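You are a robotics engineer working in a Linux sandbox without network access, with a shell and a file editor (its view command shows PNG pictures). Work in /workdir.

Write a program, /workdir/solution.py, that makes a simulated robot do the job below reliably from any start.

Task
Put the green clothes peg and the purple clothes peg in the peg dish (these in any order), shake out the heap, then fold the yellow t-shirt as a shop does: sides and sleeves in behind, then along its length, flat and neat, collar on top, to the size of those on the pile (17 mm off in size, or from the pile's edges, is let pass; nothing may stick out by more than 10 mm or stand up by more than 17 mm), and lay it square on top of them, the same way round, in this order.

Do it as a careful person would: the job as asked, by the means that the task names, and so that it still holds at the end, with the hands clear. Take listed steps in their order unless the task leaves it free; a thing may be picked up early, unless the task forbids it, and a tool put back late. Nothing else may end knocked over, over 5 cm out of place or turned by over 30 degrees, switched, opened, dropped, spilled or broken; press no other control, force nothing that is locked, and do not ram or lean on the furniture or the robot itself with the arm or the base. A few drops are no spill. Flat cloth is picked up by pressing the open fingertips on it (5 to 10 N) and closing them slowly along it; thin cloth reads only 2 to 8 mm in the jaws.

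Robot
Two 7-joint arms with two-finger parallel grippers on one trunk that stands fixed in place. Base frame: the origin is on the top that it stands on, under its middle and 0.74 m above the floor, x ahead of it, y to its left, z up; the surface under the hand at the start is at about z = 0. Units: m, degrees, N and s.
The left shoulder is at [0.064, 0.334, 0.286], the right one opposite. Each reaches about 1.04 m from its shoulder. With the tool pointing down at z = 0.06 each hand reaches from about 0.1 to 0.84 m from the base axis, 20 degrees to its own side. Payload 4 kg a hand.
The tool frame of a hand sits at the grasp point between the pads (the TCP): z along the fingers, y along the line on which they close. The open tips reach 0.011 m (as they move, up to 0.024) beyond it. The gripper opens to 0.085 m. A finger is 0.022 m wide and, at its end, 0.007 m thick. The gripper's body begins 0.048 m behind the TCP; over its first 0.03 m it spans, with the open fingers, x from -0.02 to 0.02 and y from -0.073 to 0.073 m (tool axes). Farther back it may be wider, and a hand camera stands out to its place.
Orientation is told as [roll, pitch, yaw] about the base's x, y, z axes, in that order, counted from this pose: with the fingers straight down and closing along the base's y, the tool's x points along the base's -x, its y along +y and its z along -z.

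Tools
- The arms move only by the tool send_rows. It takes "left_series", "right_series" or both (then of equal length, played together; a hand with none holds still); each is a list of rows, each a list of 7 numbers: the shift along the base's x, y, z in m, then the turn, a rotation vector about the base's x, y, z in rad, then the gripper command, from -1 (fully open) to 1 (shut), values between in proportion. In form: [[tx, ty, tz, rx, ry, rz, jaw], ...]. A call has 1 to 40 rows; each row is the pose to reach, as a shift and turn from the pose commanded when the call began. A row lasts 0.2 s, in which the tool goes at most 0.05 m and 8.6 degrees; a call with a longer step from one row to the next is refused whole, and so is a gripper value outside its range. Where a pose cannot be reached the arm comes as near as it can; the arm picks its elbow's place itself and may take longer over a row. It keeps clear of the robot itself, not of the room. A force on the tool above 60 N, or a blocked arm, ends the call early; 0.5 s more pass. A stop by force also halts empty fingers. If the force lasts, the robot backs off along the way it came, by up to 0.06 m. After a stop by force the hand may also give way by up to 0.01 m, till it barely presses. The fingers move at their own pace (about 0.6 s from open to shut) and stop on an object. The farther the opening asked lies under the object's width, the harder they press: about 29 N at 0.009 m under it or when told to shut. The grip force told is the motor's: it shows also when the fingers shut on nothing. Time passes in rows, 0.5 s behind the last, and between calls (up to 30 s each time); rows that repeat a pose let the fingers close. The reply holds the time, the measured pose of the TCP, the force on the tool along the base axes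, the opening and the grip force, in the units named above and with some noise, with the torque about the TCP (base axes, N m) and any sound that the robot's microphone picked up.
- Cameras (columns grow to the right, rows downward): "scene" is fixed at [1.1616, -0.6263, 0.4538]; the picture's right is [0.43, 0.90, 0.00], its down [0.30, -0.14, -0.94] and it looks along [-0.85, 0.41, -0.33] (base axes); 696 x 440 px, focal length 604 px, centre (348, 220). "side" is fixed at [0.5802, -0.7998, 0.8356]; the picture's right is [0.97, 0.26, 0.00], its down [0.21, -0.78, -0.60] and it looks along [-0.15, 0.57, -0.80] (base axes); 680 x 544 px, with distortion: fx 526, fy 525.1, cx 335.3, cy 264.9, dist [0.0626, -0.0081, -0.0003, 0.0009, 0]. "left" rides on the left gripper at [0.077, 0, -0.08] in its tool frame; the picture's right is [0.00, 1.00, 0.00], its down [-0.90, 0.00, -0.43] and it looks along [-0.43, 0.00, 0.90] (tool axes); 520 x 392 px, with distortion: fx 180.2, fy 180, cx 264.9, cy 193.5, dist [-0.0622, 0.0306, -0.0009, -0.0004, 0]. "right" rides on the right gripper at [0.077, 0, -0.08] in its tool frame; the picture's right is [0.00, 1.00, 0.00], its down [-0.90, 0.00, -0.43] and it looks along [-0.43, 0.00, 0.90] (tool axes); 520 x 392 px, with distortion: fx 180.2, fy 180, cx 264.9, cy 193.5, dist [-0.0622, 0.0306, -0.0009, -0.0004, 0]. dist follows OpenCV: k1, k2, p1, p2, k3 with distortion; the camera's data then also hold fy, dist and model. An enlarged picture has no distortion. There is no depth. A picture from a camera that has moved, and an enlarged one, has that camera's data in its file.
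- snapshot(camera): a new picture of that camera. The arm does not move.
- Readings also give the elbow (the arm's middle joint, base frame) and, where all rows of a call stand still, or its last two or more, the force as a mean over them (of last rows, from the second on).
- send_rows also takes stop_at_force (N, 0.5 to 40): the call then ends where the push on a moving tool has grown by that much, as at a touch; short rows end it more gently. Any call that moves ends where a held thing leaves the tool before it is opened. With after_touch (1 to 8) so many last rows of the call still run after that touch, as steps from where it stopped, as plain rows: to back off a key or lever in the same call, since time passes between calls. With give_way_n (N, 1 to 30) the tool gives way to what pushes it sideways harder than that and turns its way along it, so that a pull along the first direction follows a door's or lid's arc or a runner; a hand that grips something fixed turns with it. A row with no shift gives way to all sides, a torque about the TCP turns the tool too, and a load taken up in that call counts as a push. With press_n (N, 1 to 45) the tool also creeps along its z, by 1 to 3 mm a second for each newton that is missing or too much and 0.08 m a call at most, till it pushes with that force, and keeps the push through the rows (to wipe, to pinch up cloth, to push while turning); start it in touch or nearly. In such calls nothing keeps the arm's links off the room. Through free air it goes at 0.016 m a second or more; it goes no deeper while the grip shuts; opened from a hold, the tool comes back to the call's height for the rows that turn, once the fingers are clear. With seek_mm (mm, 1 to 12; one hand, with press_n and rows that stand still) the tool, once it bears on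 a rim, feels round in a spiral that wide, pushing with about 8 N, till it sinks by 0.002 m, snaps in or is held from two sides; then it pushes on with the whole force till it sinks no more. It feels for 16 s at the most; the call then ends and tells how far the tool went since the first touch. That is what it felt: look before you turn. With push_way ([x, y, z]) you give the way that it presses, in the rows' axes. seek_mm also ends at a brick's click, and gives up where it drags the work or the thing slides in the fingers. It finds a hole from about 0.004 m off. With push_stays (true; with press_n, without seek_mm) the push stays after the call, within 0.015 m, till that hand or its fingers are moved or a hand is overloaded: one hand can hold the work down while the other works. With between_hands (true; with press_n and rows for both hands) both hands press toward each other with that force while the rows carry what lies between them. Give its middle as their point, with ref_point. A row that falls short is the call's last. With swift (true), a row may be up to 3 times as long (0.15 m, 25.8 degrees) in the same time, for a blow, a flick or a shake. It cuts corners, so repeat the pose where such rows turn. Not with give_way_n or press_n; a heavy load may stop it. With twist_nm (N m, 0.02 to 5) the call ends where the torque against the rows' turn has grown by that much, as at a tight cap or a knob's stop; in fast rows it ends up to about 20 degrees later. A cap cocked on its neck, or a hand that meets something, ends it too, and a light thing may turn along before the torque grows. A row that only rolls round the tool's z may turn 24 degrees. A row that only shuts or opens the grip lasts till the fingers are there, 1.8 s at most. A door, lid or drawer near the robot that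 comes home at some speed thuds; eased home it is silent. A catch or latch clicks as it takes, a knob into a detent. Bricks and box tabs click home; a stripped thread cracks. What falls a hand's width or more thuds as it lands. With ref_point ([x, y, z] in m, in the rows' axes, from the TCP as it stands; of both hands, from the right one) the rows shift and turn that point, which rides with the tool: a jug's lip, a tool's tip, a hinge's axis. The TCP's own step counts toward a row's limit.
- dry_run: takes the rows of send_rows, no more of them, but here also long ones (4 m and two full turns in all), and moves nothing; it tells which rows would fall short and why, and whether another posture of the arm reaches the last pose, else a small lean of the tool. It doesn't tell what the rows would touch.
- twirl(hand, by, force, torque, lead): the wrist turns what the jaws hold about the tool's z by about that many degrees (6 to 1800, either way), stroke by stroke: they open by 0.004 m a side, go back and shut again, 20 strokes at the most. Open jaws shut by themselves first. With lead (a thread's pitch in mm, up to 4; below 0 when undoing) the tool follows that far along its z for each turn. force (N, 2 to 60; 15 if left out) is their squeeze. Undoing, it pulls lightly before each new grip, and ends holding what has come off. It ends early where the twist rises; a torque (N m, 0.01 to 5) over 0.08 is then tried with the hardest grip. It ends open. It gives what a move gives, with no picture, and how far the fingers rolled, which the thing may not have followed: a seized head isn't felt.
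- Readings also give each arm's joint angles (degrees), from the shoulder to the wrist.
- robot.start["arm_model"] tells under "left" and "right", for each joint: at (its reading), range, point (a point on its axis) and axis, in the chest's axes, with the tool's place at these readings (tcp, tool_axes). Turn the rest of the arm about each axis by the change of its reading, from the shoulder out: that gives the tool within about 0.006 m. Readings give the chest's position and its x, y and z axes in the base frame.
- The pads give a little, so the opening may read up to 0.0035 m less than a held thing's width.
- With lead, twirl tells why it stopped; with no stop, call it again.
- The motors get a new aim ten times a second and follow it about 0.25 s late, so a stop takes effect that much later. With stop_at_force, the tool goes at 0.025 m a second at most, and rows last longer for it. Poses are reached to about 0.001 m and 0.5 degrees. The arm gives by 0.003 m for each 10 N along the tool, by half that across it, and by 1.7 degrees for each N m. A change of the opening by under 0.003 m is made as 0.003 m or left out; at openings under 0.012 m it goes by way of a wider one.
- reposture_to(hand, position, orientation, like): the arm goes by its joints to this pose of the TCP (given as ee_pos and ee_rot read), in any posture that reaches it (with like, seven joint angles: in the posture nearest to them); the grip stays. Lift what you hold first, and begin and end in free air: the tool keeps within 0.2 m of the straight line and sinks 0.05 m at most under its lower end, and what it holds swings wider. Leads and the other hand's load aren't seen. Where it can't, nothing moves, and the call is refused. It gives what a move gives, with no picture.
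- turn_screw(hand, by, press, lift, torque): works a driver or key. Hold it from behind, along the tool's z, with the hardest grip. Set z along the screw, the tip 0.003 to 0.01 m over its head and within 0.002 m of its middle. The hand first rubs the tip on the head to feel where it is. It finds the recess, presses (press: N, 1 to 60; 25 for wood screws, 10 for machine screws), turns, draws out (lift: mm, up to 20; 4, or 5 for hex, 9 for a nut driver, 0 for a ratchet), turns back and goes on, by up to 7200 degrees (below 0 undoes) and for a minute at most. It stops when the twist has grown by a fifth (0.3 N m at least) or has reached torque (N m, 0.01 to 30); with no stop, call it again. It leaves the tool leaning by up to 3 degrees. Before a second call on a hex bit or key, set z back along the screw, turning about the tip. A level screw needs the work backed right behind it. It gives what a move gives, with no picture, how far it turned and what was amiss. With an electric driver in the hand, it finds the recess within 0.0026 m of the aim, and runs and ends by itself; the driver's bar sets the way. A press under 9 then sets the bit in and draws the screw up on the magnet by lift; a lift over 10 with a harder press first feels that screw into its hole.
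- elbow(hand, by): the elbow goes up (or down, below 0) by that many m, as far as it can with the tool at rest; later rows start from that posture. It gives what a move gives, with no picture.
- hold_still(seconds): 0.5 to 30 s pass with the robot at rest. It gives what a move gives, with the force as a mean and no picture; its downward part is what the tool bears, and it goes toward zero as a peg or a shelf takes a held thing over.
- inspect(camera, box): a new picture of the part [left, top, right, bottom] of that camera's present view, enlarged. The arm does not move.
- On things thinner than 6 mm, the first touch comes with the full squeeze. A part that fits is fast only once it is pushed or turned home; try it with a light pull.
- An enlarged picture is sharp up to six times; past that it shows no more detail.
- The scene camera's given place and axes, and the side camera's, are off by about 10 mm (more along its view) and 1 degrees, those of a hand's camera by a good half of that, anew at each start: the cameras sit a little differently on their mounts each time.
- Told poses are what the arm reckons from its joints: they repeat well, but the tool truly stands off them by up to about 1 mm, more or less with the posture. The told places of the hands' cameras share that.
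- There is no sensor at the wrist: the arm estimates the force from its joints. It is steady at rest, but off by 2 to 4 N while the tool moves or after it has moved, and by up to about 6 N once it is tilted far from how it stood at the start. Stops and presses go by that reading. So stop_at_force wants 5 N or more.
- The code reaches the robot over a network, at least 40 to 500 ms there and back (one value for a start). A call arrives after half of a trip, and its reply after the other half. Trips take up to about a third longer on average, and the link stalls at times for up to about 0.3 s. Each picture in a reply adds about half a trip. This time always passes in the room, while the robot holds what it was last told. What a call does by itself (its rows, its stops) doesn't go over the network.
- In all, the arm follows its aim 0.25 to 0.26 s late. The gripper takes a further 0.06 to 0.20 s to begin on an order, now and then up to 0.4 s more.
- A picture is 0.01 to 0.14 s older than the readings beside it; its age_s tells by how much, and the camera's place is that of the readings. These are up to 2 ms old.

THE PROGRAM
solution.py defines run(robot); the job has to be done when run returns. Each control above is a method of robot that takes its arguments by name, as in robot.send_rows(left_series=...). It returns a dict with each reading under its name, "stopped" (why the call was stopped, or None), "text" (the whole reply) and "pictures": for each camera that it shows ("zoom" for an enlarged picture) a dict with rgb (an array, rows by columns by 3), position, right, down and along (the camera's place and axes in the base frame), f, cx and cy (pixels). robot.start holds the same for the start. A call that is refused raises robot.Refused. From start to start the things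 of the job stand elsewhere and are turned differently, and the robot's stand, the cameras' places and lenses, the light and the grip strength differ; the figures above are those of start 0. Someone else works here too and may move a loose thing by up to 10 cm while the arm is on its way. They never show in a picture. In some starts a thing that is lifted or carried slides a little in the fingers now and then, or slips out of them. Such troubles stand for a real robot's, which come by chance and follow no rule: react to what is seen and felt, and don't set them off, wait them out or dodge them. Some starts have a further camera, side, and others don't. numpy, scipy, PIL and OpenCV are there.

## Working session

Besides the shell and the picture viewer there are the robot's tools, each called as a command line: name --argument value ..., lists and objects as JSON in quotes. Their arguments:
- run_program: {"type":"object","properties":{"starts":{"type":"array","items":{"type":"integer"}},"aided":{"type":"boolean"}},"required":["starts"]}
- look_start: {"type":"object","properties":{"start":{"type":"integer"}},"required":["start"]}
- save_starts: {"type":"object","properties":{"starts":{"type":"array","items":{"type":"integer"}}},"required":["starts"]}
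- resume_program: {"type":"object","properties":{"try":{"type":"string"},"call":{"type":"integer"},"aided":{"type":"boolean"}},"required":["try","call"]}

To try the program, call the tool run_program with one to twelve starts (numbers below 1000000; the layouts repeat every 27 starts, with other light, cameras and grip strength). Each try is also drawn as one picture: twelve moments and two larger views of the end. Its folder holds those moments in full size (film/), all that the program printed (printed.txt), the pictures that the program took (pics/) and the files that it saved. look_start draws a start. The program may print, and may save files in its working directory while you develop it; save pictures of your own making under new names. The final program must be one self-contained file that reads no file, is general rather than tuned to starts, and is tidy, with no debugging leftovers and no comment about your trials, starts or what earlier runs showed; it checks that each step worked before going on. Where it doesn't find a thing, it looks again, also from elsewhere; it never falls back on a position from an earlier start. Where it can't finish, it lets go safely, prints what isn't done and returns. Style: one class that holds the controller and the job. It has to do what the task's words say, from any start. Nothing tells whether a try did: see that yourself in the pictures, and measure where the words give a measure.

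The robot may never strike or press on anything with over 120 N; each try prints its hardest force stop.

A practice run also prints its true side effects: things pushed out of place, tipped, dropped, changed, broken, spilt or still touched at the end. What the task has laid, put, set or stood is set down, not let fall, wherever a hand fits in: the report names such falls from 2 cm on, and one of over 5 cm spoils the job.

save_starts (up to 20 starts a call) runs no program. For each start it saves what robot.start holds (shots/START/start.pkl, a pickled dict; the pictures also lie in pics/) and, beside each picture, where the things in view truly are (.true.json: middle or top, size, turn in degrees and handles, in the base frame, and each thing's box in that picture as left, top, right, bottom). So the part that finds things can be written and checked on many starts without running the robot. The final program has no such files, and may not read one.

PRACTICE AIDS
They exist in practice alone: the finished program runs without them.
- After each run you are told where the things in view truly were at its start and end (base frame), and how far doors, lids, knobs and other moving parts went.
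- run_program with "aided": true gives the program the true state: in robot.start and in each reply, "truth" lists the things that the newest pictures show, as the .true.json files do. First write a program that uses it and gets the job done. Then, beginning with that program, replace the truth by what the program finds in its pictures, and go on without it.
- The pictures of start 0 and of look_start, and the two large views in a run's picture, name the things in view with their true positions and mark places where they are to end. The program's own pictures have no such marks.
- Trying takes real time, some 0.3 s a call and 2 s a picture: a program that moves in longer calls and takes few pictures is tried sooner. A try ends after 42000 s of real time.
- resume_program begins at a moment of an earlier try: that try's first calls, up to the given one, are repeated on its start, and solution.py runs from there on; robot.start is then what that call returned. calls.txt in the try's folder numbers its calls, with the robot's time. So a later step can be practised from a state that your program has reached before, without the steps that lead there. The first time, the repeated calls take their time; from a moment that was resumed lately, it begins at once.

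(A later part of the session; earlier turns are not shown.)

View /workdir/view/cat.png

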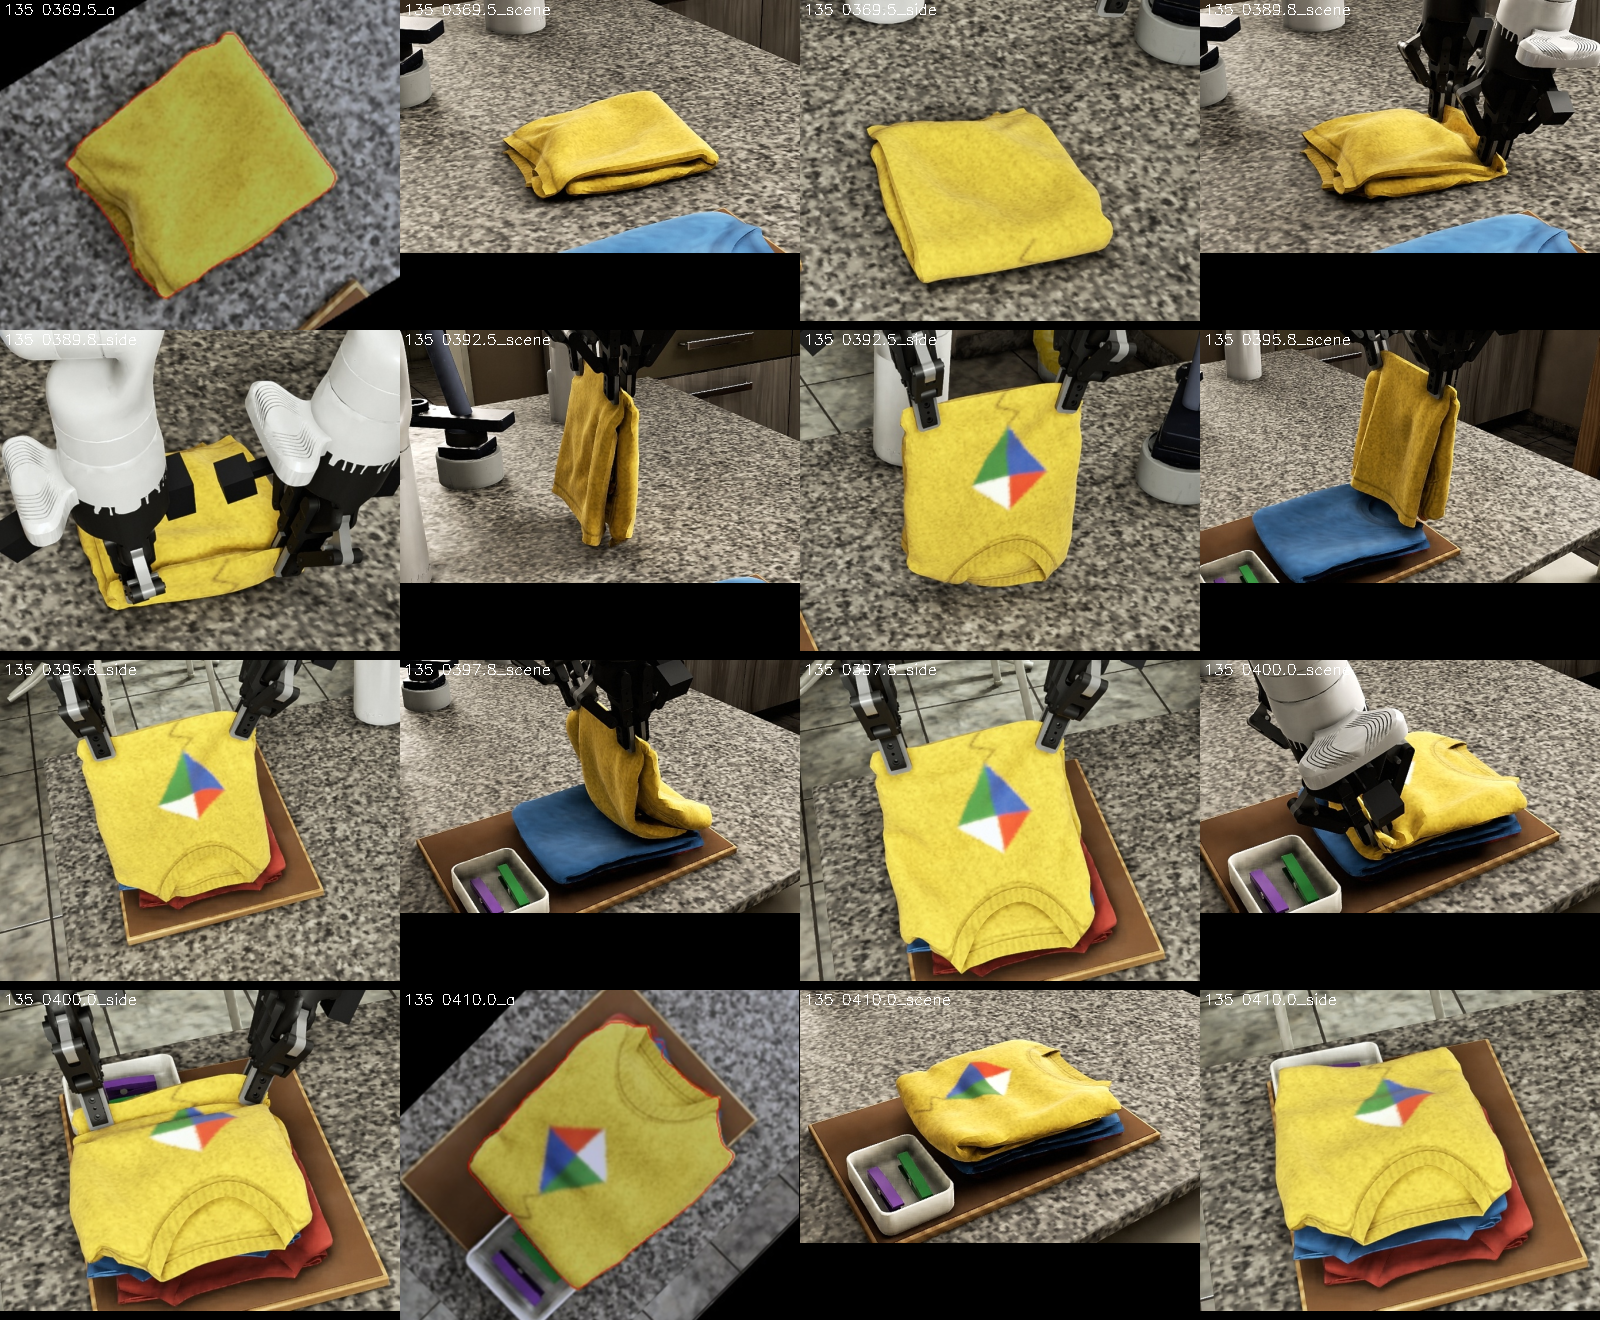

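```bash
cd /workdir && for r in 014_start135 014_start121; do echo == $r; grep -E '\] pile|\] dish|board' runs/$r/log.txt | cut -c1-250; done; sed -n '/t=340.6\] fold/,$p' runs/014_start135/log.txt | grep -v TRUTH | sed 's/  */ /g' | cut -c1-260
```

```text
== 014_start135
[190s t=64.0] pile [ 0.4806 -0.4582 40.169 ] [0.1823 0.222 ] board [ 0.4335 -0.4987 40.2921]
[208s t=67.6] dish [  0.3744  -0.6122 129.    ] 1.0660303
[230s t=74.3] dish [  0.3744  -0.6122 129.    ] 1.0656538
[289s t=91.9] dish [  0.3754  -0.6132 129.    ] 0.78783727
[317s t=100.8] dish [  0.3754  -0.6122 129.    ] 1.0650958
[376s t=118.7] dish [  0.3754  -0.6132 128.    ] 0.7970532
[406s t=127.5] dish [  0.3734  -0.6132 129.    ] 1.0699134
[3235s t=373.6] pile [ 0.4767 -0.4388 39.3993] [0.1821 0.2232] board [ 0.4282 -0.4756 38.746 ]
== 014_start121
[182s t=62.0] pile [ 0.7119 -0.1339 93.8768] [0.1827 0.2226] board [ 0.7162 -0.1958 92.3859]
[198s t=65.3] dish [ 0.7704 -0.3116  2.    ] 1.0662873
[219s t=72.0] dish [ 0.7704 -0.3116  2.    ] 1.0675169
[274s t=86.7] dish [ 0.7704 -0.3116  1.    ] 0.79623294
[307s t=95.5] dish [ 0.7704 -0.3136  2.    ] 1.0738561
[359s t=112.1] dish [ 0.7704 -0.3136  2.    ] 0.7939615
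[391s t=120.3] dish [ 0.7704 -0.3076  2.    ] 1.075834
[2865s t=340.6] fold 0.46773249409609174 [array([ 0.6332, 0.0108, 217.7424]), array([ 0.547 , 0.1286, 217.7424])]
[2892s t=351.9] go 14 l [0.547, 0.17, 0.079, 9.946, -22.651, 127.742, 0.032] F[-1.2, -0.5, 0.4] g0.0331 J[-10, 37, -22, 106, -18, 26, 62] r [0.653, 0.026, 0.082, 4.745, 3.673, 127.742, 0.032] F[-0.1, -1.4, 1.7] g0.032 J[30, 58, -1, 49, 0, 66, -82]
[2897s t=353.1] edge left 38 2.23606797749979
[2898s t=353.1] edge right 40 2.8284271247461903
[2902s t=354.4] pinch 2 l [0.56, 0.139, 0.036, 9.946, -22.651, 127.742, 0.032] F[-0.7, -1.6, -0.6] g0.0331 J[-5, 43, -21, 104, -18, 20, 60] r [0.647, 0.021, 0.032, -3.673, 4.745, 127.742, 0.032] F[0.3, -0.8, 1.1] g0.032 J[26, 67, -3, 39, -3, 74, -79]
[2925s t=356.0] pinch 4 l [0.56, 0.139, 0.008, 9.946, -22.651, 127.742, 0.032] F[-0.6, -1.9, 0.7] g0.0331 J[-6, 47, -21, 105, -17, 16, 61] r [0.647, 0.021, 0.004, -4.745, -3.673, 127.742, 0.032] F[-0.4, 1.4, 1.6] g0.032 J[31, 76, 0, 23, 0, 86, -83]
[2972s t=357.6] pinch 5 l [0.548, 0.129, 0.006, 9.946, -22.651, 127.742, 0.0] F[-1.6, -0.7, 0.2] g0.002 J[-5, 46, -22, 107, -18, 14, 61] r [0.634, 0.011, 0.002, -4.745, -3.673, 127.742, 0.0] F[0.4, -1.5, 3.7] g0.0039 J[31, 71, 0, 33, 0, 80, -83]
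[3039s t=360.1] fold 9 l [0.381, 0.0, 0.138, 3.673, -4.745, 127.742, 0.0] F[-0.3, -0.6, -1.4] g0.002 J[48, 25, 4, 103, -4, 45, 11] r [0.47, -0.115, 0.136, -7.345, 9.489, 127.742, 0.0] F[-0.3, -2.4, -0.2] g0.0023 J[12, 32, -10, 92, -7, 58, -69]
[3094s t=362.3] fold 8 l [0.215, -0.128, 0.016, 11.862, 9.182, 127.742, 0.0] F[-3.1, -1.0, -0.3] g0.002 J[87, 47, 12, 91, 5, 49, -30] r [0.308, -0.241, 0.016, -8.646, 16.07, 127.742, 0.0] F[-2.1, -1.1, -0.3] g0.0023 J[-13, 34, -17, 134, -18, 22, -35]
[3163s t=364.4] release 5 l [0.198, -0.142, 0.005, 0.0, 0.0, 127.742, 0.024] F[-0.7, 0.0, 0.3] g0.0242 J[74, 44, 2, 96, -2, 38, -19] r [0.29, -0.255, 0.007, -7.345, 9.489, 127.742, 0.024] F[1.9, -1.2, 0.4] g0.0246 J[-4, 32, -10, 138, -16, 16, -41]
[3200s t=365.7] release 3 l [0.198, -0.142, 0.085, 0.0, 0.0, 127.742, 0.024] F[-1.5, -1.6, -0.8] g0.0242 J[74, 36, 2, 93, -1, 49, -19] r [0.29, -0.255, 0.085, -11.018, 14.234, 127.742, 0.024] F[-1.2, -1.1, -0.3] g0.0246 J[-15, 22, -18, 131, -12, 38, -43]
[3212s t=368.4] go 10 l [0.311, -0.066, 0.233, 4.288, -6.754, 122.411, 0.085] F[-2.1, -1.9, 0.4] g0.085 J[58, 19, 1, 95, 0, 57, 1] r [0.4, -0.3, 0.34, 0.0, 0.0, 180.0, 0.085] F[-1.6, -0.1, -0.7] g0.085 J[-15, 5, -22, 93, 1, 82, -6]
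[3222s t=369.5] folded [-0.0915 0.0161] [0.0966 0.2333]
[3229s t=372.5] go 6 l [0.311, -0.066, 0.25, 4.288, -6.754, 122.411, 0.085] F[0.2, -1.2, 0.2] g0.085 J[58, 18, 1, 93, 0, 60, 1] r [0.415, -0.457, 0.382, 7.994, -0.302, 177.838, 0.085] F[0.9, -0.7, -1.5] g0.085 J[-30, 3, -9, 88, -2, 81, 19]
[3235s t=373.6] pile [ 0.4767 -0.4388 39.3993] [0.1821 0.2232] board [ 0.4282 -0.4756 38.746 ]
[3236s t=373.6] packet [ 0.3313 -0.126 216.1831] [0.1849 0.2141] 1.4892674433534772
[3264s t=383.7] go 12 l [0.374, -0.001, 0.084, -4.529, -10.746, 126.183, 0.048] F[-0.5, -1.0, -0.6] g0.0476 J[26, 34, -17, 105, -2, 38, 14] r [0.467, -0.129, 0.084, -15.156, 3.782, 126.183, 0.048] F[-1.3, -2.7, -1.6] g0.0488 J[16, 42, -5, 87, -5, 64, -71]
[3268s t=384.8] edge left 45 4.242640687119285
[3269s t=384.8] edge right 46 3.3839144678161843
[3279s t=386.2] pinch 2 l [0.368, -0.016, 0.036, -4.529, -10.746, 126.183, 0.048] F[-1.3, -0.2, -0.4] g0.0476 J[29, 39, -16, 106, -1, 31, 12] r [0.446, -0.124, 0.037, -18.698, 8.625, 126.183, 0.048] F[-0.4, -1.4, -1.4] g0.0488 J[12, 46, -8, 90, -9, 58, -66]
[3318s t=387.6] pinch 4 l [0.368, -0.016, 0.006, -4.529, -10.746, 126.183, 0.048] F[-1.5, -1.0, 2.7] g0.048 J[29, 43, -15, 107, 0, 27, 13] r [0.446, -0.124, 0.007, -15.156, 3.782, 126.183, 0.048] F[-1.2, -1.7, 2.3] g0.0488 J[18, 47, -5, 93, -7, 51, -70]
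[3404s t=389.8] pinch 5 l [0.348, -0.03, 0.002, -4.529, -10.746, 126.183, 0.0] F[1.3, -1.1, 8.1] g0.0066 J[32, 42, -15, 108, -1, 25, 11] r [0.427, -0.138, 0.003, -15.156, 3.782, 126.183, 0.0] F[0.7, 0.0, 9.0] g0.0066 J[17, 45, -5, 98, -7, 49, -69]
[3500s t=392.5] stack 9 l [0.241, -0.109, 0.206, 7.084, -9.686, 126.183, 0.0] F[-0.7, -1.5, -0.2] g0.0062 J[66, 18, -3, 100, 5, 49, -20] r [0.319, -0.216, 0.206, -7.084, 9.686, 126.183, 0.0] F[-0.2, -1.7, -2.5] g0.0066 J[2, 6, -9, 117, -11, 62, -58]
[3606s t=395.8] stack 12 l [0.517, -0.319, 0.242, 19.042, -23.182, 129.399, 0.0] F[-1.0, -3.5, 1.6] g0.0062 J[55, 48, 0, 46, 3, 54, -6] r [0.601, -0.422, 0.242, -3.808, 4.636, 129.399, 0.0] F[-1.2, 1.2, -2.1] g0.0066 J[-11, 39, 0, 57, -4, 88, -37]
[3675s t=397.8] stack 5 l [0.435, -0.386, 0.182, 26.769, -16.835, 129.399, 0.0] F[-1.0, -2.2, 1.2] g0.0062 J[72, 57, 9, 41, 12, 56, -23] r [0.52, -0.489, 0.182, 3.919, 10.984, 129.399, 0.0] F[-1.1, 0.9, -0.3] g0.0066 J[-28, 29, -1, 87, -11, 64, -18]
[3767s t=400.0] stack 6 l [0.381, -0.431, 0.062, 25.224, -18.104, 129.399, 0.0] F[1.3, -4.2, 4.2] g0.0062 J[78, 67, 11, 41, 12, 48, -31] r [0.465, -0.534, 0.062, 11.647, 17.331, 129.399, 0.0] F[-2.2, 1.4, 7.8] g0.0066 J[-47, 38, -8, 103, -22, 44, 7]
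[3871s t=402.3] release 6 l [0.36, -0.448, 0.054, 15.233, -18.546, 129.399, 0.024] F[-3.6, -0.7, 7.1] g0.0242 J[73, 71, 3, 29, 6, 57, -24] r [0.444, -0.551, 0.051, -3.808, 4.636, 129.399, 0.024] F[0.8, 3.3, 17.9] g0.0269 J[-28, 37, 4, 98, -7, 49, -13]
[3930s t=404.0] release 4 l [0.36, -0.448, 0.13, 14.405, -26.991, 129.399, 0.024] F[-2.4, -0.2, 0.3] g0.0238 J[70, 59, 0, 45, 5, 44, -23] r [0.444, -0.551, 0.13, -3.808, 4.636, 129.399, 0.024] F[0.6, -0.1, -1.0] g0.0242 J[-27, 31, 6, 93, -5, 60, -14] SHORT sto
[3959s t=408.9] go 20 l [0.4, 0.3, 0.34, 0.0, 0.0, 180.0, 0.085] F[-2.7, -1.5, 0.4] g0.085 J[19, 3, 16, 94, -1, 82, -3] r [0.431, -0.394, 0.287, 5.693, -5.62, 135.367, 0.085] F[0.9, -2.5, -1.1] g0.085 J[-5, 5, 0, 102, 5, 65, -40]
[3969s t=410.0] placed [ 0.0033 -0.0107] 3.7281850534773753 [0.1909 0.24 ] [-0.1 -0.1305] [0.0998 0.1116]
[3975s t=413.4] go 8 l [0.4, 0.3, 0.34, 0.0, 0.0, 180.0, 0.085] F[-2.8, -1.5, 0.6] g0.085 J[19, 3, 16, 94, -1, 82, -3] r [0.4, -0.3, 0.34, 0.0, 0.0, 180.0, 0.085] F[0.5, -0.2, -0.1] g0.085 J[-1, 4, -6, 94, 0, 81, -5]
```

```bash
cd /workdir && sed -n '/t=245.8\] fold/,$p' runs/014_start121/log.txt | grep -E 'pinch|fold ' | sed 's/  */ /g' | cut -c1-280; cat src/y_dev.py
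```

```text
[2103s t=245.8] fold 0.03944424106348032 [array([ 0.6327, 0.212 , 152.5075]), array([ 0.5696, -0.0864, 152.5075])]
[2129s t=257.1] pinch 2 l [0.648, 0.204, 0.03, 0.0, 0.0, 242.508, 0.032] F[0.6, 1.3, 0.4] g0.032 J[15, 53, 6, 69, -5, 57, -71] r [0.585, -0.094, 0.03, 0.0, 0.0, 242.508, 0.032] F[0.4, -0.8, -0.1] g0.032 J[16, 51, -14, 76, 14, 53, 28]
[2151s t=258.4] pinch 4 l [0.648, 0.204, 0.002, 0.0, 0.0, 242.508, 0.032] F[-0.5, -1.1, 2.3] g0.032 J[15, 56, 6, 70, -6, 54, -70] r [0.585, -0.094, 0.002, 0.0, 0.0, 242.508, 0.032] F[-2.7, -4.9, 13.5] g0.0328 J[16, 53, -13, 77, 15, 50, 27]
[2207s t=260.2] pinch 5 l [0.634, 0.211, 0.002, 0.0, 0.0, 242.508, 0.0] F[0.7, -0.4, 1.2] g0.0 J[14, 54, 6, 74, -6, 51, -70] r [0.57, -0.087, 0.002, 0.0, 0.0, 242.508, 0.0] F[5.2, -3.2, 13.4] g0.0 J[17, 52, -13, 79, 14, 49, 26]
[2235s t=261.6] pinch 4 l [0.648, 0.204, 0.06, 0.0, 0.0, 242.508, 0.032] F[-0.2, 0.1, -0.8] g0.032 J[15, 51, 6, 68, -5, 60, -71] r [0.585, -0.094, 0.06, 0.0, 0.0, 242.508, 0.032] F[-0.1, -0.9, -0.7] g0.032 J[16, 49, -15, 75, 13, 57, 28]
[2263s t=265.6] fold 0.039379969197952336 [array([ 0.6345, 0.2077, 152.6021]), array([ 0.5611, -0.0808, 152.6021])]
[2298s t=281.3] pinch 2 l [0.65, 0.2, 0.03, 0.0, 0.0, 242.602, 0.032] F[-0.1, 0.4, 0.4] g0.032 J[15, 54, 7, 69, -7, 57, -70] r [0.576, -0.089, 0.03, 0.0, 0.0, 242.602, 0.032] F[-0.3, -0.5, -0.7] g0.032 J[16, 51, -15, 77, 15, 53, 26]
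[2324s t=282.7] pinch 4 l [0.65, 0.2, 0.002, 0.0, 0.0, 242.602, 0.032] F[0.7, 0.6, 2.8] g0.032 J[15, 56, 7, 70, -7, 54, -70] r [0.576, -0.089, 0.002, 0.0, 0.0, 242.602, 0.032] F[0.6, -4.8, 15.0] g0.0335 J[17, 52, -14, 78, 16, 50, 26]
[2399s t=285.1] pinch 5 l [0.635, 0.207, 0.002, 0.0, 0.0, 242.602, 0.0] F[1.7, 1.0, 1.3] g0.0027 J[15, 54, 7, 74, -7, 52, -69] r [0.562, -0.081, 0.002, 0.0, 0.0, 242.602, 0.0] F[0.1, -1.8, 0.8] g0.0015 J[18, 51, -14, 80, 16, 48, 24] SHORT stopped in row 5 (right hand): the held t
[2489s t=287.6] fold 10 l [0.547, 0.253, 0.009, 7.99, -4.141, 242.602, 0.0] F[0.1, 0.0, 0.7] g0.0027 J[7, 40, 1, 107, -10, 24, -59] r [0.354, 0.027, 0.009, 13.317, -6.902, 242.602, 0.0] F[0.7, -2.1, 1.6] g0.0015 J[60, 42, -1, 105, 28, 35, -22]
[2588s t=294.3] fold 0.08308187967326318 [array([ 0.3936, 0.3391, 333.4684]), array([ 0.1979, 0.0951, 333.4684])]
[2635s t=309.3] pinch 2 l [0.378, 0.347, 0.03, 0.0, 0.0, 243.468, 0.032] F[-0.2, -0.3, 1.3] g0.0328 J[-1, 28, 3, 129, -4, 21, -55] r [0.183, 0.103, 0.03, 0.0, 0.0, 243.468, 0.032] F[-1.7, -2.7, 1.8] g0.032 J[57, 41, -24, 104, 25, 40, -33]
[2669s t=310.6] pinch 4 l [0.378, 0.347, 0.002, 0.0, 0.0, 243.468, 0.032] F[-0.9, -1.6, 4.1] g0.0328 J[-1, 33, 2, 130, -5, 15, -55] r [0.183, 0.103, 0.002, 0.0, 0.0, 243.468, 0.032] F[-0.1, -1.3, 6.7] g0.032 J[59, 44, -22, 104, 27, 36, -35]
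[2716s t=312.2] pinch 5 l [0.393, 0.34, 0.002, 0.0, 0.0, 243.468, 0.0] F[0.0, -1.0, 4.3] g0.0045 J[0, 33, 3, 128, -5, 18, -56] r [0.197, 0.096, 0.002, 0.0, 0.0, 243.468, 0.0] F[-1.5, -0.6, 6.9] g0.0035 J[56, 44, -23, 105, 27, 36, -32]
[2798s t=314.9] fold 11 l [0.482, 0.295, 0.009, -13.42, 6.7, 243.468, 0.0] F[-0.7, 1.0, 1.1] g0.0025 J[13, 46, 9, 94, -2, 53, -68] r [0.404, -0.008, 0.009, -13.42, 6.7, 243.468, 0.0] F[-0.6, 0.3, 3.0] g0.0035 J[13, 53, -35, 92, 18, 48, 12]
[2885s t=321.7] fold 1.313332924076194 [array([ 0.5819, 0.2498, 245.6939]), array([ 0.452 , 0.3168, 245.6939])]
[2927s t=337.0] pinch 2 l [0.589, 0.265, 0.032, -2.47, -5.468, 155.694, 0.032] F[1.8, 1.8, 0.1] g0.0305 J[0, 47, -7, 84, 0, 50, 20] r [0.459, 0.332, 0.036, 23.813, 8.995, 335.694, 0.032] F[0.5, -1.6, -0.3] g0.032 J[58, 67, -23, 48, 48, 56, 66]
[2948s t=338.3] pinch 4 l [0.589, 0.265, 0.004, -2.47, -5.468, 155.694, 0.032] F[-0.7, 0.3, 1.6] g0.0305 J[0, 50, -7, 85, 0, 46, 20] r [0.459, 0.332, 0.008, 15.876, 5.997, 335.694, 0.032] F[0.5, -1.8, 2.9] g0.032 J[57, 74, -28, 34, 42, 65, 77]
[2996s t=339.9] pinch 5 l [0.582, 0.251, 0.002, -2.47, -5.468, 155.694, 0.0] F[0.0, 1.8, 3.1] g0.002 J[0, 49, -7, 86, 0, 46, 18] r [0.452, 0.318, 0.005, 15.876, 5.997, 335.694, 0.0] F[1.0, -0.6, 2.1] g0.0 J[55, 71, -27, 42, 43, 62, 74]
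[3023s t=341.4] pinch 4 l [0.589, 0.265, 0.062, -2.47, -5.468, 155.694, 0.032] F[-0.4, 1.8, 0.0] g0.032 J[-1, 45, -7, 83, 0, 53, 20] r [0.459, 0.332, 0.066, 15.876, 5.997, 335.694, 0.032] F[0.1, -1.0, -0.3] g0.032 J[57, 70, -28, 30, 41, 71, 80]
[3054s t=349.6] fold 1.2901476507236864 [array([ 0.5798, 0.2472, 245.6646]), array([ 0.4496, 0.3135, 245.6646])]
[3087s t=360.4] pinch 2 l [0.587, 0.263, 0.032, -2.472, -5.467, 155.665, 0.032] F[-0.2, 1.7, -0.7] g0.0315 J[0, 47, -7, 84, 0, 50, 20] r [0.457, 0.329, 0.036, 23.818, 8.983, 335.665, 0.032] F[-0.8, -2.4, 0.3] g0.032 J[58, 65, -21, 50, 47, 54, 66]
[3105s t=361.8] pinch 4 l [0.587, 0.263, 0.004, -2.472, -5.467, 155.665, 0.032] F[0.8, 1.9, 1.7] g0.0315 J[0, 50, -7, 85, 0, 47, 20] r [0.457, 0.329, 0.008, 15.879, 5.989, 335.665, 0.032] F[0.0, -2.0, 1.7] g0.032 J[56, 72, -26, 37, 41, 63, 76]
[3153s t=363.4] pinch 5 l [0.58, 0.248, 0.002, -2.472, -5.467, 155.665, 0.0] F[0.5, 1.8, 2.9] g0.002 J[0, 49, -7, 86, 0, 46, 19] r [0.45, 0.314, 0.005, 15.879, 5.989, 335.665, 0.0] F[-0.1, -0.2, -0.1] g0.0 J[55, 70, -26, 44, 42, 60, 74]
[3189s t=364.7] pinch 4 l [0.587, 0.263, 0.062, -2.472, -5.467, 155.665, 0.032] F[-0.8, 1.5, -0.4] g0.032 J[0, 44, -7, 83, 0, 54, 19] r [0.457, 0.329, 0.066, 15.879, 5.989, 335.665, 0.032] F[0.6, -1.8, 0.5] g0.032 J[57, 69, -27, 33, 39, 70, 79]
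[3223s t=372.9] fold 1.3004089348589418 [array([ 0.5805, 0.2461, 245.5001]), array([ 0.4514, 0.315 , 245.5001])]
[3255s t=383.9] pinch 2 l [0.588, 0.262, 0.032, -2.488, -5.46, 155.5, 0.032] F[2.3, 1.3, -0.4] g0.032 J[0, 47, -7, 84, 0, 50, 19] r [0.458, 0.33, 0.036, 23.844, 8.915, 335.5, 0.032] F[-0.9, -1.7, -0.1] g0.032 J[58, 66, -22, 49, 47, 55, 66]
[3272s t=385.3] pinch 4 l [0.588, 0.262, 0.004, -2.488, -5.46, 155.5, 0.032] F[-0.2, 0.6, 1.2] g0.032 J[0, 50, -7, 85, 0, 46, 19] r [0.458, 0.33, 0.008, 15.896, 5.943, 335.5, 0.032] F[0.5, -1.0, 2.8] g0.032 J[56, 73, -27, 35, 41, 64, 77]
[3311s t=386.8] pinch 5 l [0.581, 0.247, 0.002, -2.488, -5.46, 155.5, 0.0] F[0.1, 0.7, 1.9] g0.004 J[1, 49, -7, 86, 0, 45, 18] r [0.452, 0.316, 0.005, 15.896, 5.943, 335.5, 0.0] F[0.4, -0.1, 1.2] g0.0 J[55, 70, -26, 43, 42, 60, 74]
[3334s t=388.3] pinch 4 l [0.588, 0.262, 0.062, -2.488, -5.46, 155.5, 0.032] F[-0.4, 0.9, 0.7] g0.032 J[0, 44, -8, 83, 0, 53, 19] r [0.458, 0.33, 0.066, 15.896, 5.943, 335.5, 0.032] F[-0.1, -1.4, -0.2] g0.032 J[57, 69, -27, 33, 40, 70, 80]

    def dev_start(self):  # DEV
        import time, os  # DEV
        self.t0, self.log, self.clock = time.time(), open('log.txt', 'w'), time.time  # DEV
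        np.set_printoptions(suppress=True, precision=4, linewidth=250, legacy='1.25')  # DEV
        try: self.number = int(os.getcwd().split('start')[-1])  # DEV
        except ValueError: self.number = 0  # DEV
        self.variant = self.number // 27 % 6  # DEV
        self.has_side = 'side' in self.robot.start['pictures']  # DEV
        self.cams = {k: {a: b for a, b in v.items() if a != 'rgb'} for k, v in self.robot.start['pictures'].items() if k in ('side', 'scene')}  # DEV
    def knob(self, name, default):  # DEV
        return KNOBS[name][self.variant] if name in KNOBS else default  # DEV
    def say(self, *words):  # DEV
        print(f"[{self.clock() - self.t0:.0f}s t={self.reading['time']}]", *words, file=self.log, flush=True)  # DEV
    def say_move(self, hands, short, n):  # DEV
        r = self.reading; import inspect  # DEV
        self.say('  ', inspect.stack()[2].function, n, *[f"{h[0]} {np.round(self.at[h], 3).tolist()} F{r[h + '_wrist_force']} g{r[h + '_finger_gap']} J{np.int32(r[h + '_joint angles']).tolist()}" for h in hands], *([ 'SHORT', (r['stopped'] or '')[:160], [r[h + '_ee_pos'] for h in hands], [l[:250] for l in r['text'].split('\n') if 'reach' in l or 'angles' in l]] if short else []))  # DEV
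    def keep(self):  # DEV
        import pickle  # DEV
        pickle.dump({k: v for k, v in vars(self).items() if k not in ('robot', 'reading', 'log', 'clock', 't0', 'drawn')}, open(f"state_{self.reading['time']:.0f}.pkl", 'wb'))  # DEV
    def dev_shot(self, point, size, names=('side', 'scene')):  # DEV
        for name, c in self.cams.items():  # DEV
            if name not in names: continue  # DEV
            ray = (np.array(point) - c['position']) @ np.array([c['right'], c['down'], c['along']]).T  # DEV
            u, v, h = c['cx'] + c['f'] * ray[0] / ray[2], c['cy'] + c['f'] * ray[1] / ray[2], c['f'] * size / 2 / ray[2]  # DEV
            box = np.clip([u - h, v - 0.8 * h, u + h, v + 0.8 * h], 0, [2 * c['cx'] - 25, 2 * c['cy'] - 25] * 2)  # DEV
            try: r = self.robot.inspect(camera=name, box=[int(k) for k in box])  # DEV
            except self.robot.Refused as e: self.say('no shot', e); continue  # DEV
            cv2.imwrite(f"v_{self.reading['time']:06.1f}_{name}.jpg", r['pictures']['zoom']['rgb'][..., ::-1])  # DEV
            truth = [t for t in r.get('truth') or [] if 'yellow' in str(t.get('name'))]  # DEV
            if truth and name == 'scene': self.say('TRUTH', {k: v for k, v in truth[0].items() if k not in ('name', 'box', 'boxes')})  # DEV
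    def dev_view(self, colour, cells, outline):  # DEV
        self.drawn = np.ascontiguousarray(np.uint8(np.clip(colour * 110, 0, 255))[..., ::-1]), cells[0, 0], f"v_{self.reading['time']:06.1f}_a.jpg"; self.outline = outline  # DEV
        cv2.polylines(self.drawn[0], [np.int32((outline - cells[0, 0]) * 1000)], True, (0, 0, 255), 1); cv2.imwrite(self.drawn[2], self.drawn[0][::-1])  # DEV
        self.dev_shot([*self.places['yellow'], 0.03], 0.1 + np.ptp(outline, axis=0).max())  # DEV
    def dev_frame(self, frame):  # DEV
        cv2.polylines(self.drawn[0], [np.int32((outer(frame, SHIRT) - self.drawn[1]) * 1000)], True, (255, 255, 0), 1); cv2.imwrite(self.drawn[2], self.drawn[0][::-1])  # DEV
```

```bash
cd /workdir && cat src/e_job.py
```

```text
# ---------------------------------------------------------------- the controller and the job

TRANSIT = 0.14      # fingertip height at which a hand passes over everything


class ShirtFolder:
    """Drives the two arms and does the job."""

    def __init__(self, robot):
        self.robot, self.reading, self.still = robot, robot.start, False
        self.at = {}                                # the pose last commanded, by hand
        self.fix, self.grey = {}, {}                # by hand: its camera's correction and the counter's colour in it
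        self.counter = self.counter_size = self.board = self.pile = self.pile_size = self.dish = None
        self.places = {}                            # where the shirt, the pile and the pegs were last seen
        self.sites = []                             # frames in which the shirt could be folded, with their costs
        self.dev_start()  # DEV

    # ------------------------------------------------------------ moving

    def sync(self, hand, gap):
        """Takes the measured pose for the commanded one."""
        turn = Rotation.from_euler('xyz', self.reading[hand + '_ee_rot'], degrees=True)
        fingers = turn.apply([0, 0, -1])
        lean = unit(fingers[:2]) * np.degrees(np.arccos(min(-fingers[2], 1)))
        p = np.array([*(self.reading[hand + '_ee_pos'] + fingers * tip_reach(gap)), *lean, 0, gap])
        p[5] = (turn_of(p).inv() * turn).as_rotvec(degrees=True)[2]
        p[5] += wrap(roll_of(hand, p)) - roll_of(hand, p)
        self.at[hand] = p

    def home(self):
        """Brings each arm to rest with its elbow up and its wrist untwisted."""
        todo = list(HANDS)
        for hand in HANDS * 2:
            if hand in todo:
                p, side = REST[hand], 1 if hand == 'left' else -1
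                joints = [-side * heading(p[:2] - SHOULDER[hand][:2]), 15, 0, 90, 0, 75, -side * roll_of(hand, p)]
                try:
                    self.reading = self.robot.reposture_to(hand=hand, position=tcp_of(p).tolist(), like=np.array(joints).tolist(),
                                                           orientation=[0, 0, float(wrap(p[5]))])
                except self.robot.Refused:
                    continue
                self.sync(hand, self.reading[hand + '_finger_gap'])
                todo.remove(hand)
        if todo:
            raise RuntimeError('an arm cannot be brought to rest')

    def rows(self, poses):
        return {hand + '_series': [[*(tcp_of(p[hand]) - tcp_of(self.at[hand])).tolist(),
                                    *(turn_of(p[hand]) * turn_of(self.at[hand]).inv()).as_rotvec().tolist(),
                                    float(np.clip(1 - 2 * p[hand][6] / OPEN, -1, 1))] for p in poses] for hand in poses[0]}

    def move(self, path, step=0.044, rows=16, persist=0, **how):
        """Follows a path, at most `step` a row and `rows` a call. False if it was cut short.

        With `persist` it takes the path up again so many times, unless the hands have met something.
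        """
        hands = [hand for hand in HANDS if any(hand in poses for poses in path)]
        full = [{hand: self.at[hand] for hand in hands}]
        for poses in path:
            full.append({**full[-1], **poses})
        pace, self.still = 3 if how.get('swift') else 1, False
        dense = between(full, step * pace, 8 * pace)[1:]
        for part in np.array_split(np.arange(len(dense)), -(-len(dense) // rows)):
            try:
                self.reading = self.robot.send_rows(**self.rows([dense[k] for k in part]), **how)
                short = bool(self.reading['stopped']) or 'out of reach' in self.reading['text']
            except self.robot.Refused as refusal:
                self.say('REFUSED', refusal)  # DEV
                self.reading, short = self.robot.hold_still(seconds=0.5), True
            self.at.update({hand: dense[part[-1]][hand].copy() for hand in hands})
            short |= any(np.linalg.norm(tcp_of(self.at[hand]) - self.reading[hand + '_ee_pos']) > 0.015 for hand in hands)
            self.say_move(hands, short, len(part))  # DEV
            if short:
                for hand in hands:
                    self.sync(hand, self.at[hand][6])
                reached = min(part, key=lambda k: sum(np.linalg.norm(dense[k][hand][:3] - self.at[hand][:3]) for hand in hands))
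                if persist and reached + 1 < len(dense) and not re.search('force|block', self.reading['stopped'] or ''):
                    self.move(dense[reached + 1:], step, rows, persist - 1, **how)
                return False
        return True

    def shifted(self, hands, shift=(0, 0, 0), **new):
        return {hand: changed(self.at[hand], shift, **new) for hand in hands}

    def parked(self, path):
        """A pose for the hand that has no part in a path, well clear of it."""
        busy, = path[0]
        idle, dense = HANDS[busy == 'left'], between([{busy: self.at[busy]}] + path, 0.08, 30)
        spots = np.array([changed(self.at[idle], z=max(self.at[idle][2], 0.25)), REST[idle], ASIDE[idle]])
        swept = arm_model(busy, np.array([poses[busy] for poses in dense]))[1].reshape(-1, 4) + [0, 0, 0, 0.06]
        lack, balls = arm_model(idle, spots)
        return {idle: spots[(lack + overlap(balls, swept) + [0, 0.001, 0.002]).argmin()]}

    def go(self, goal):
        """Takes both hands through free air to their goals."""
        for _ in range(2):
            now, end = (ease({h: changed(p, z=max(p[2], TRANSIT)) for h, p in poses.items()})[1] for poses in (self.at, goal))
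            clear = {hand: changed(p, xy=ASIDE[hand][:2], z=0.25, lean=(0, 0)) for hand, p in now.items()}
            ways = [[], [REST], [clear], [clear, REST]]
            for hand in HANDS:
                ways += [[{**now, hand: end[hand]}], [{**now, hand: clear[hand]}, {**end, hand: ASIDE[hand]}]]
            way = min(ways, key=lambda via: strain([now, *via, end]) + 0.002 * len(via))
            if self.move([now, *way, end, goal], rows=40):
                return True
            self.move([{hand: changed(p, z=max(p[2], TRANSIT)) for hand, p in self.at.items()}])
            self.home()
        return False

    def approach(self, path, above, gap):
        """Brings the hands over the start of a path."""
        goal = ease({hand: changed(p, -above * tool_axes(p)[:, 2], gap=gap) for hand, p in path[0].items()})[1]
        return self.go(goal if len(goal) > 1 else {**goal, **self.parked(path)})

    # ------------------------------------------------------------ looking

    def picture(self, hand, cells=None, z=0.0):
        """A picture from a hand at rest; with the cells of a map, enlarged on what it can see of them."""
        if not self.still:
            self.reading, self.still = self.robot.hold_still(seconds=0.5), True
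        picture = self.robot.snapshot(camera=hand)['pictures'][hand]
        if cells is not None:
            place, axes = camera_of(picture, self.fix[hand])
            spots = cells[::20, ::20].reshape(-1, 2)
            rays = (np.c_[spots, np.full(len(spots), z)] - place) @ axes.T
            pixels = picture['f'] * rays[:, :2] / np.maximum(rays[:, 2:], 0.02) + [picture['cx'], picture['cy']]
            low, high = (np.clip(edge, [70, 0], [450, 256]) for edge in (pixels.min(0), pixels.max(0)))
            if (high - low).min() > 20:
                picture = self.robot.inspect(camera=hand, box=[int(v) for v in (*low, *high)])['pictures']['zoom']
        return {**picture, 'hand': hand, 'gap': self.reading[hand + '_finger_gap']}

    def view(self, picture, cells, z):
        colour, seen = top_view(picture, self.fix[picture['hand']], cells, z)
        return colour / self.grey[picture['hand']], seen

    def look(self, centre, half, z=0.0):
        """A picture from above of everything within `half` of a place."""
        point, found = np.array([*centre[:2], z]), []
        for hand in HANDS:
            poses, cost, balls = viewpoints(hand, point, np.clip(half / 0.56, 0.24, 0.56))
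            cost += np.abs(poses[:, 5] - self.at[hand][5]) / 3000 + np.linalg.norm(poses[:, :2] - self.at[hand][:2], axis=1) / 20
            found.append((cost.min(), {hand: poses[cost.argmin()]}))
        goal = min(found, key=lambda option: option[0])[1]
        (hand, p), = goal.items()
        self.go({**goal, **self.parked([goal, {hand: changed(p, z=p[2] / 2)}])})
        return self.picture(hand, raster(centre, half, 0.002), z)

    def on_counter(self, points, margin=0.0):
        return box_distance(self.counter, self.counter_size, points) < -margin

    def survey(self):
        """Looks over the whole counter: calibrates the cameras and notes roughly where the things are."""
        self.say('survey')  # DEV
        shots, cells = [], raster((0.35, 0), 0.85, 0.002)
        stops = [((0.36, 0.28), 0.40, 180, (0, 12)), ((0.42, 0.24), 0.44, 270, (0, 0)), ((0.54, 0.24), 0.44, 270, (26, 0)),
                 ((0.38, 0.20), 0.40, 360, (0, 0)), ((0.34, 0.22), 0.22, 230, (0, 0)), ((0.42, 0.32), 0.42, 300, (10, 16))]
        for count, (xy, z, closing, lean) in enumerate(stops * 2, 1):
            flip = np.array([1, -1])
            self.go(ease({'left': pose(xy, z, closing, OPEN, lean),
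                          'right': pose(xy * flip, z, 540 - closing, OPEN, lean * flip)})[1])
            shots = shots[-10:] + [(hand, self.picture(hand)) for hand in HANDS]
            if count % len(stops) == 0:
                self.fix, matches, error = calibrate(shots)
                self.say('calibrated', matches, error, self.fix)  # DEV
                if matches > 150 and error < 0.001:
                    break
        else:
            raise RuntimeError('the cameras cannot be calibrated')
        views = [top_view(picture, self.fix[hand], cells, 0) for hand, picture in shots]
        self.counter, self.counter_size, bare = find_counter(views, cells)
        for hand in HANDS:
            self.grey[hand] = np.median(np.vstack([colour[seen & bare] for (colour, seen), shot in zip(views, shots)
                                                   if shot[0] == hand]), 0)
        self.places = {}
        for name, z in ('yellow', 0.02), ('blue', PILE_TOP), ('green', 0.025), ('purple', 0.025):
            votes = sum(blur(tinted(self.view(picture, cells, z)[0], name), 2) for _, picture in shots)
            votes *= self.on_counter(cells, -0.02)
            if votes.max() > 0.8:
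                self.places[name] = cells[largest(votes > 0.45 * votes.max())].mean(0)
        if 'yellow' in self.places:     # the counter goes on behind the shirt
            for half in 0.2, 0.3:
                picture = self.look(self.places['yellow'], half)
                views.append(top_view(picture, self.fix[picture['hand']], cells, 0))
            self.counter, self.counter_size, _ = find_counter(views, cells)
        self.say('counter', self.counter, self.counter_size, self.places, self.grey)  # DEV

    def find(self, name, half, z, measure):
        """Looks at the thing of this colour until `measure` makes something of the picture, surveying anew if need be."""
        for attempt in range(4):
            if attempt == 2 or name not in self.places:
                self.survey()
            if name in self.places:
                found = measure(self.look(self.places[name], half + 0.1 * (attempt % 2), z))
                if found is not None:
                    return found
        raise RuntimeError(f'the {name} thing is not to be found')

    def measure_pile(self, picture):
        """Notes the frames of the pile and of its board."""
        cells = raster(self.places['blue'], 0.36, 0.001)
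        colour, seen = self.view(picture, cells, PILE_TOP - 0.012)
        blue = largest(opened(tinted(colour, 'blue') & self.on_counter(cells, -0.03), 2))
        if blue.sum() < 5000:
            return None
        self.places['blue'] = cells[blue].mean(0)
        if blue.sum() < 30000 or (ndimage.binary_dilation(blue, iterations=3) & ~seen).any():
            return None
        self.pile, self.pile_size = find_pile(cells[blue])
        colour = self.view(picture, cells, BOARD_TOP)[0]
        board = (tinted(colour, 'brown') | tinted(colour, 'red') | tinted(colour, 'blue')) & self.on_counter(cells, -0.01)
        board = cells[largest(opened(board & ~ndimage.binary_dilation(tinted(colour, 'yellow'), iterations=6), 3))]
        frame = tight_box(board)[0]
        frame[2] += 90 * np.round((self.pile[2] - frame[2]) / 90)
        self.board = moved(frame, 0, inner(frame, board)[:, 1].max() - BOARD[1] / 2)
        self.say('pile', self.pile, self.pile_size, 'board', self.board)  # DEV
        return self.pile

    # ------------------------------------------------------------ the pegs

    def floor_at(self, point):
        return BOARD_TOP if box_distance(self.board, BOARD, point[:2]) < 0.012 else 0.0

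    def dish_in(self, picture, near, half, guess=None):
        cells = raster(near, half, 0.001)
        colour, seen = self.view(picture, cells, BOARD_TOP + DISH_RIM)
        seen &= self.on_counter(cells, -0.03)
        frame, score = find_dish(colour, seen, cells, guess) if seen.any() else (None, 0)
        self.say('dish', frame, score)  # DEV
        return frame if score > (0.98 if guess is None else 0.66) else None

    def peg_in(self, picture, name):
        cells = raster(self.places[name], 0.25, 0.001)
        peg = find_peg(self.view(picture, cells, 0.025)[0], cells, name, self.on_counter(cells, -0.02))
        if peg:
            self.places[name] = peg[0][:2]
        return peg

    def find_the_dish(self):
        """Looks for the dish where it was, or else on the board's free end, then from straight above it."""
        half = 0.2 if self.dish is None else 0.14
        for _ in range(6):
            near = self.board[:2] * 2 - self.pile[:2] if self.dish is None else self.dish[:2]
            picture = self.look(near, half, BOARD_TOP + DISH_RIM)
            frame = self.dish_in(picture, near, half)
            if frame is None:
                half = min(half + 0.08, 0.34)
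            else:
                self.dish = frame
                if np.linalg.norm(frame[:2] - near) < 0.02 and half < 0.15:
                    return picture
                half = 0.14
        raise RuntimeError('the peg dish is not to be found')

    def peg_grip(self, frame, points, others):
        """Where on a peg, and how wide open, the fingers pass best between it and its neighbours."""
        best = -np.inf, None
        for lengthwise, across, gap in itertools.product((0, -0.007, 0.007, -0.014, 0.014), np.arange(-4, 5, 2) / 1000, (0.024, 0.03, 0.036)):
            grip = moved(frame, across, lengthwise)
            room = []
            for side in -1, 1:
                finger = moved(grip, side * (gap / 2 + 0.004))
                room += [box_distance(finger, (0.008, 0.022), np.vstack([points, *others])).min(),
                         box_distance(self.dish, DISH, outer(finger, CORNERS * (0.008, 0.022))).min()]
            score = min(*room, 0.008) - 0.1 * abs(lengthwise) - 0.2 * abs(across)
            if score > best[0]:
                best = score, (grip, gap)
        return best[1]

    def dish_slot(self, name, pegs):
        """The frame in the dish in which a peg is to lie: along it, on the side that the other peg leaves free."""
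        inside = [inner(self.dish, pegs[other][0][:2]) for other in pegs if other != name]
        taken = [x for x, y in inside if abs(x) < DISH[0] / 2 and abs(y) < DISH[1] / 2]
        return moved(self.dish, -0.015 * np.copysign(1, taken[0]) if taken else 0.013)

    def put_peg(self, name, pegs):
        """One try at carrying a peg into the dish."""
        self.say('put', name)  # DEV
        frame, points = pegs[name]
        others = [pegs[other][1] for other in pegs if other != name]
        low, high = self.floor_at(frame) + 0.003, BOARD_TOP + DISH_RIM + 0.012
        slot, options = self.dish_slot(name, pegs), []
        for turn in wrap(2 * (slot[2] - frame[2])) / 2 + np.array([0, -180, 180]):
            cost, path = carry([pose(frame, low, frame[2] + 90), pose(slot, high, frame[2] + 90 + turn)])
            options.append((cost + abs(turn) / 1500, path))
        path = min(options, key=lambda option: option[0])[1]
        (hand, first), = path[0].items()
        last = path[1][hand]
        self.approach([{hand: changed(first, -0.03 * tool_axes(first)[:, 0])}] + path, 0.075, 0.04)
        peg = self.peg_in(self.picture(hand), name)
        if not peg or np.linalg.norm(peg[0][:2] - frame[:2]) > 0.012 or abs(wrap(2 * (peg[0][2] - frame[2]))) > 30:
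            return
        grip, gap = self.peg_grip(*peg, others)
        first = changed(first, xy=grip[:2], yaw=first[5] + wrap(2 * (grip[2] - first[5])) / 2, gap=gap)
        first[2] += np.abs(tool_axes(first)[2, :2]) @ [0.011, 0.012]
        back = -tool_axes(first)[:, 2]
        if (self.move([{hand: changed(first, back * 0.05)}]) and self.move([{hand: first}], stop_at_force=10)
                and self.move([{hand: changed(first, gap=0)}] * 3) and self.holds_peg(hand)):
            self.move([{hand: changed(first, z=high, gap=0)}], 0.02)
            if not self.lower_peg(hand, last, (grip - peg[0])[:2] @ toward(first[5]), first[2] - self.floor_at(frame)):
                self.move([self.shifted([hand], z=high), {hand: changed(first, z=high, gap=0)}], 0.03)
                self.move([{hand: changed(first, gap=0)}], stop_at_force=8)
        self.move([self.shifted([hand], gap=min(self.reading[hand + '_finger_gap'] + 0.008, gap))] * 3)
        self.move([self.shifted([hand], -0.06 * tool_axes(self.at[hand])[:, 2])], 0.03)

    def holds_peg(self, hand):
        return 0.006 < self.reading[hand + '_finger_gap'] < 0.024

    def lower_peg(self, hand, over, off_centre, height):
        """Looks at the dish once more and sets the held peg down in it. False if the peg is still held above it."""
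        self.move([{hand: changed(over, -0.04 * tool_axes(over)[:, 0] * [1, 1, 0] + [0, 0, 0.008])}], 0.03)
        if not self.holds_peg(hand):
            return True
        if self.dish_in(self.picture(hand), self.dish[:2], 0.1, self.dish) is None:
            return False
        over = changed(over, xy=over[:2] + off_centre * toward(over[5]))
        floor = self.floor_at(self.dish) + DISH_FLOOR + height
        self.move([{hand: over}], 0.03)
        self.move([{hand: changed(over, z=floor + 0.0005)}], stop_at_force=8)
        return self.at[hand][2] < floor + 0.012

    def tidy_pegs(self):
        for _ in range(10):
            picture = self.find_the_dish()
            pegs = {name: self.peg_in(picture, name) if name in self.places else None for name in PEGS}
            for name in PEGS:
                pegs[name] = pegs[name] or self.find(name, 0.14, 0.025, lambda shot: self.peg_in(shot, name))
            loose = [name for name in PEGS if np.percentile(box_distance(self.dish, DISH, pegs[name][1]), 98) > -0.002]
            self.say('pegs', {n: p[0] for n, p in pegs.items()}, loose)  # DEV
            if not loose:
                return
            self.put_peg(max(loose, key=lambda name: np.linalg.norm(pegs[name][0][:2] - self.dish[:2])), pegs)
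        raise RuntimeError('the pegs are not both in the dish')
```

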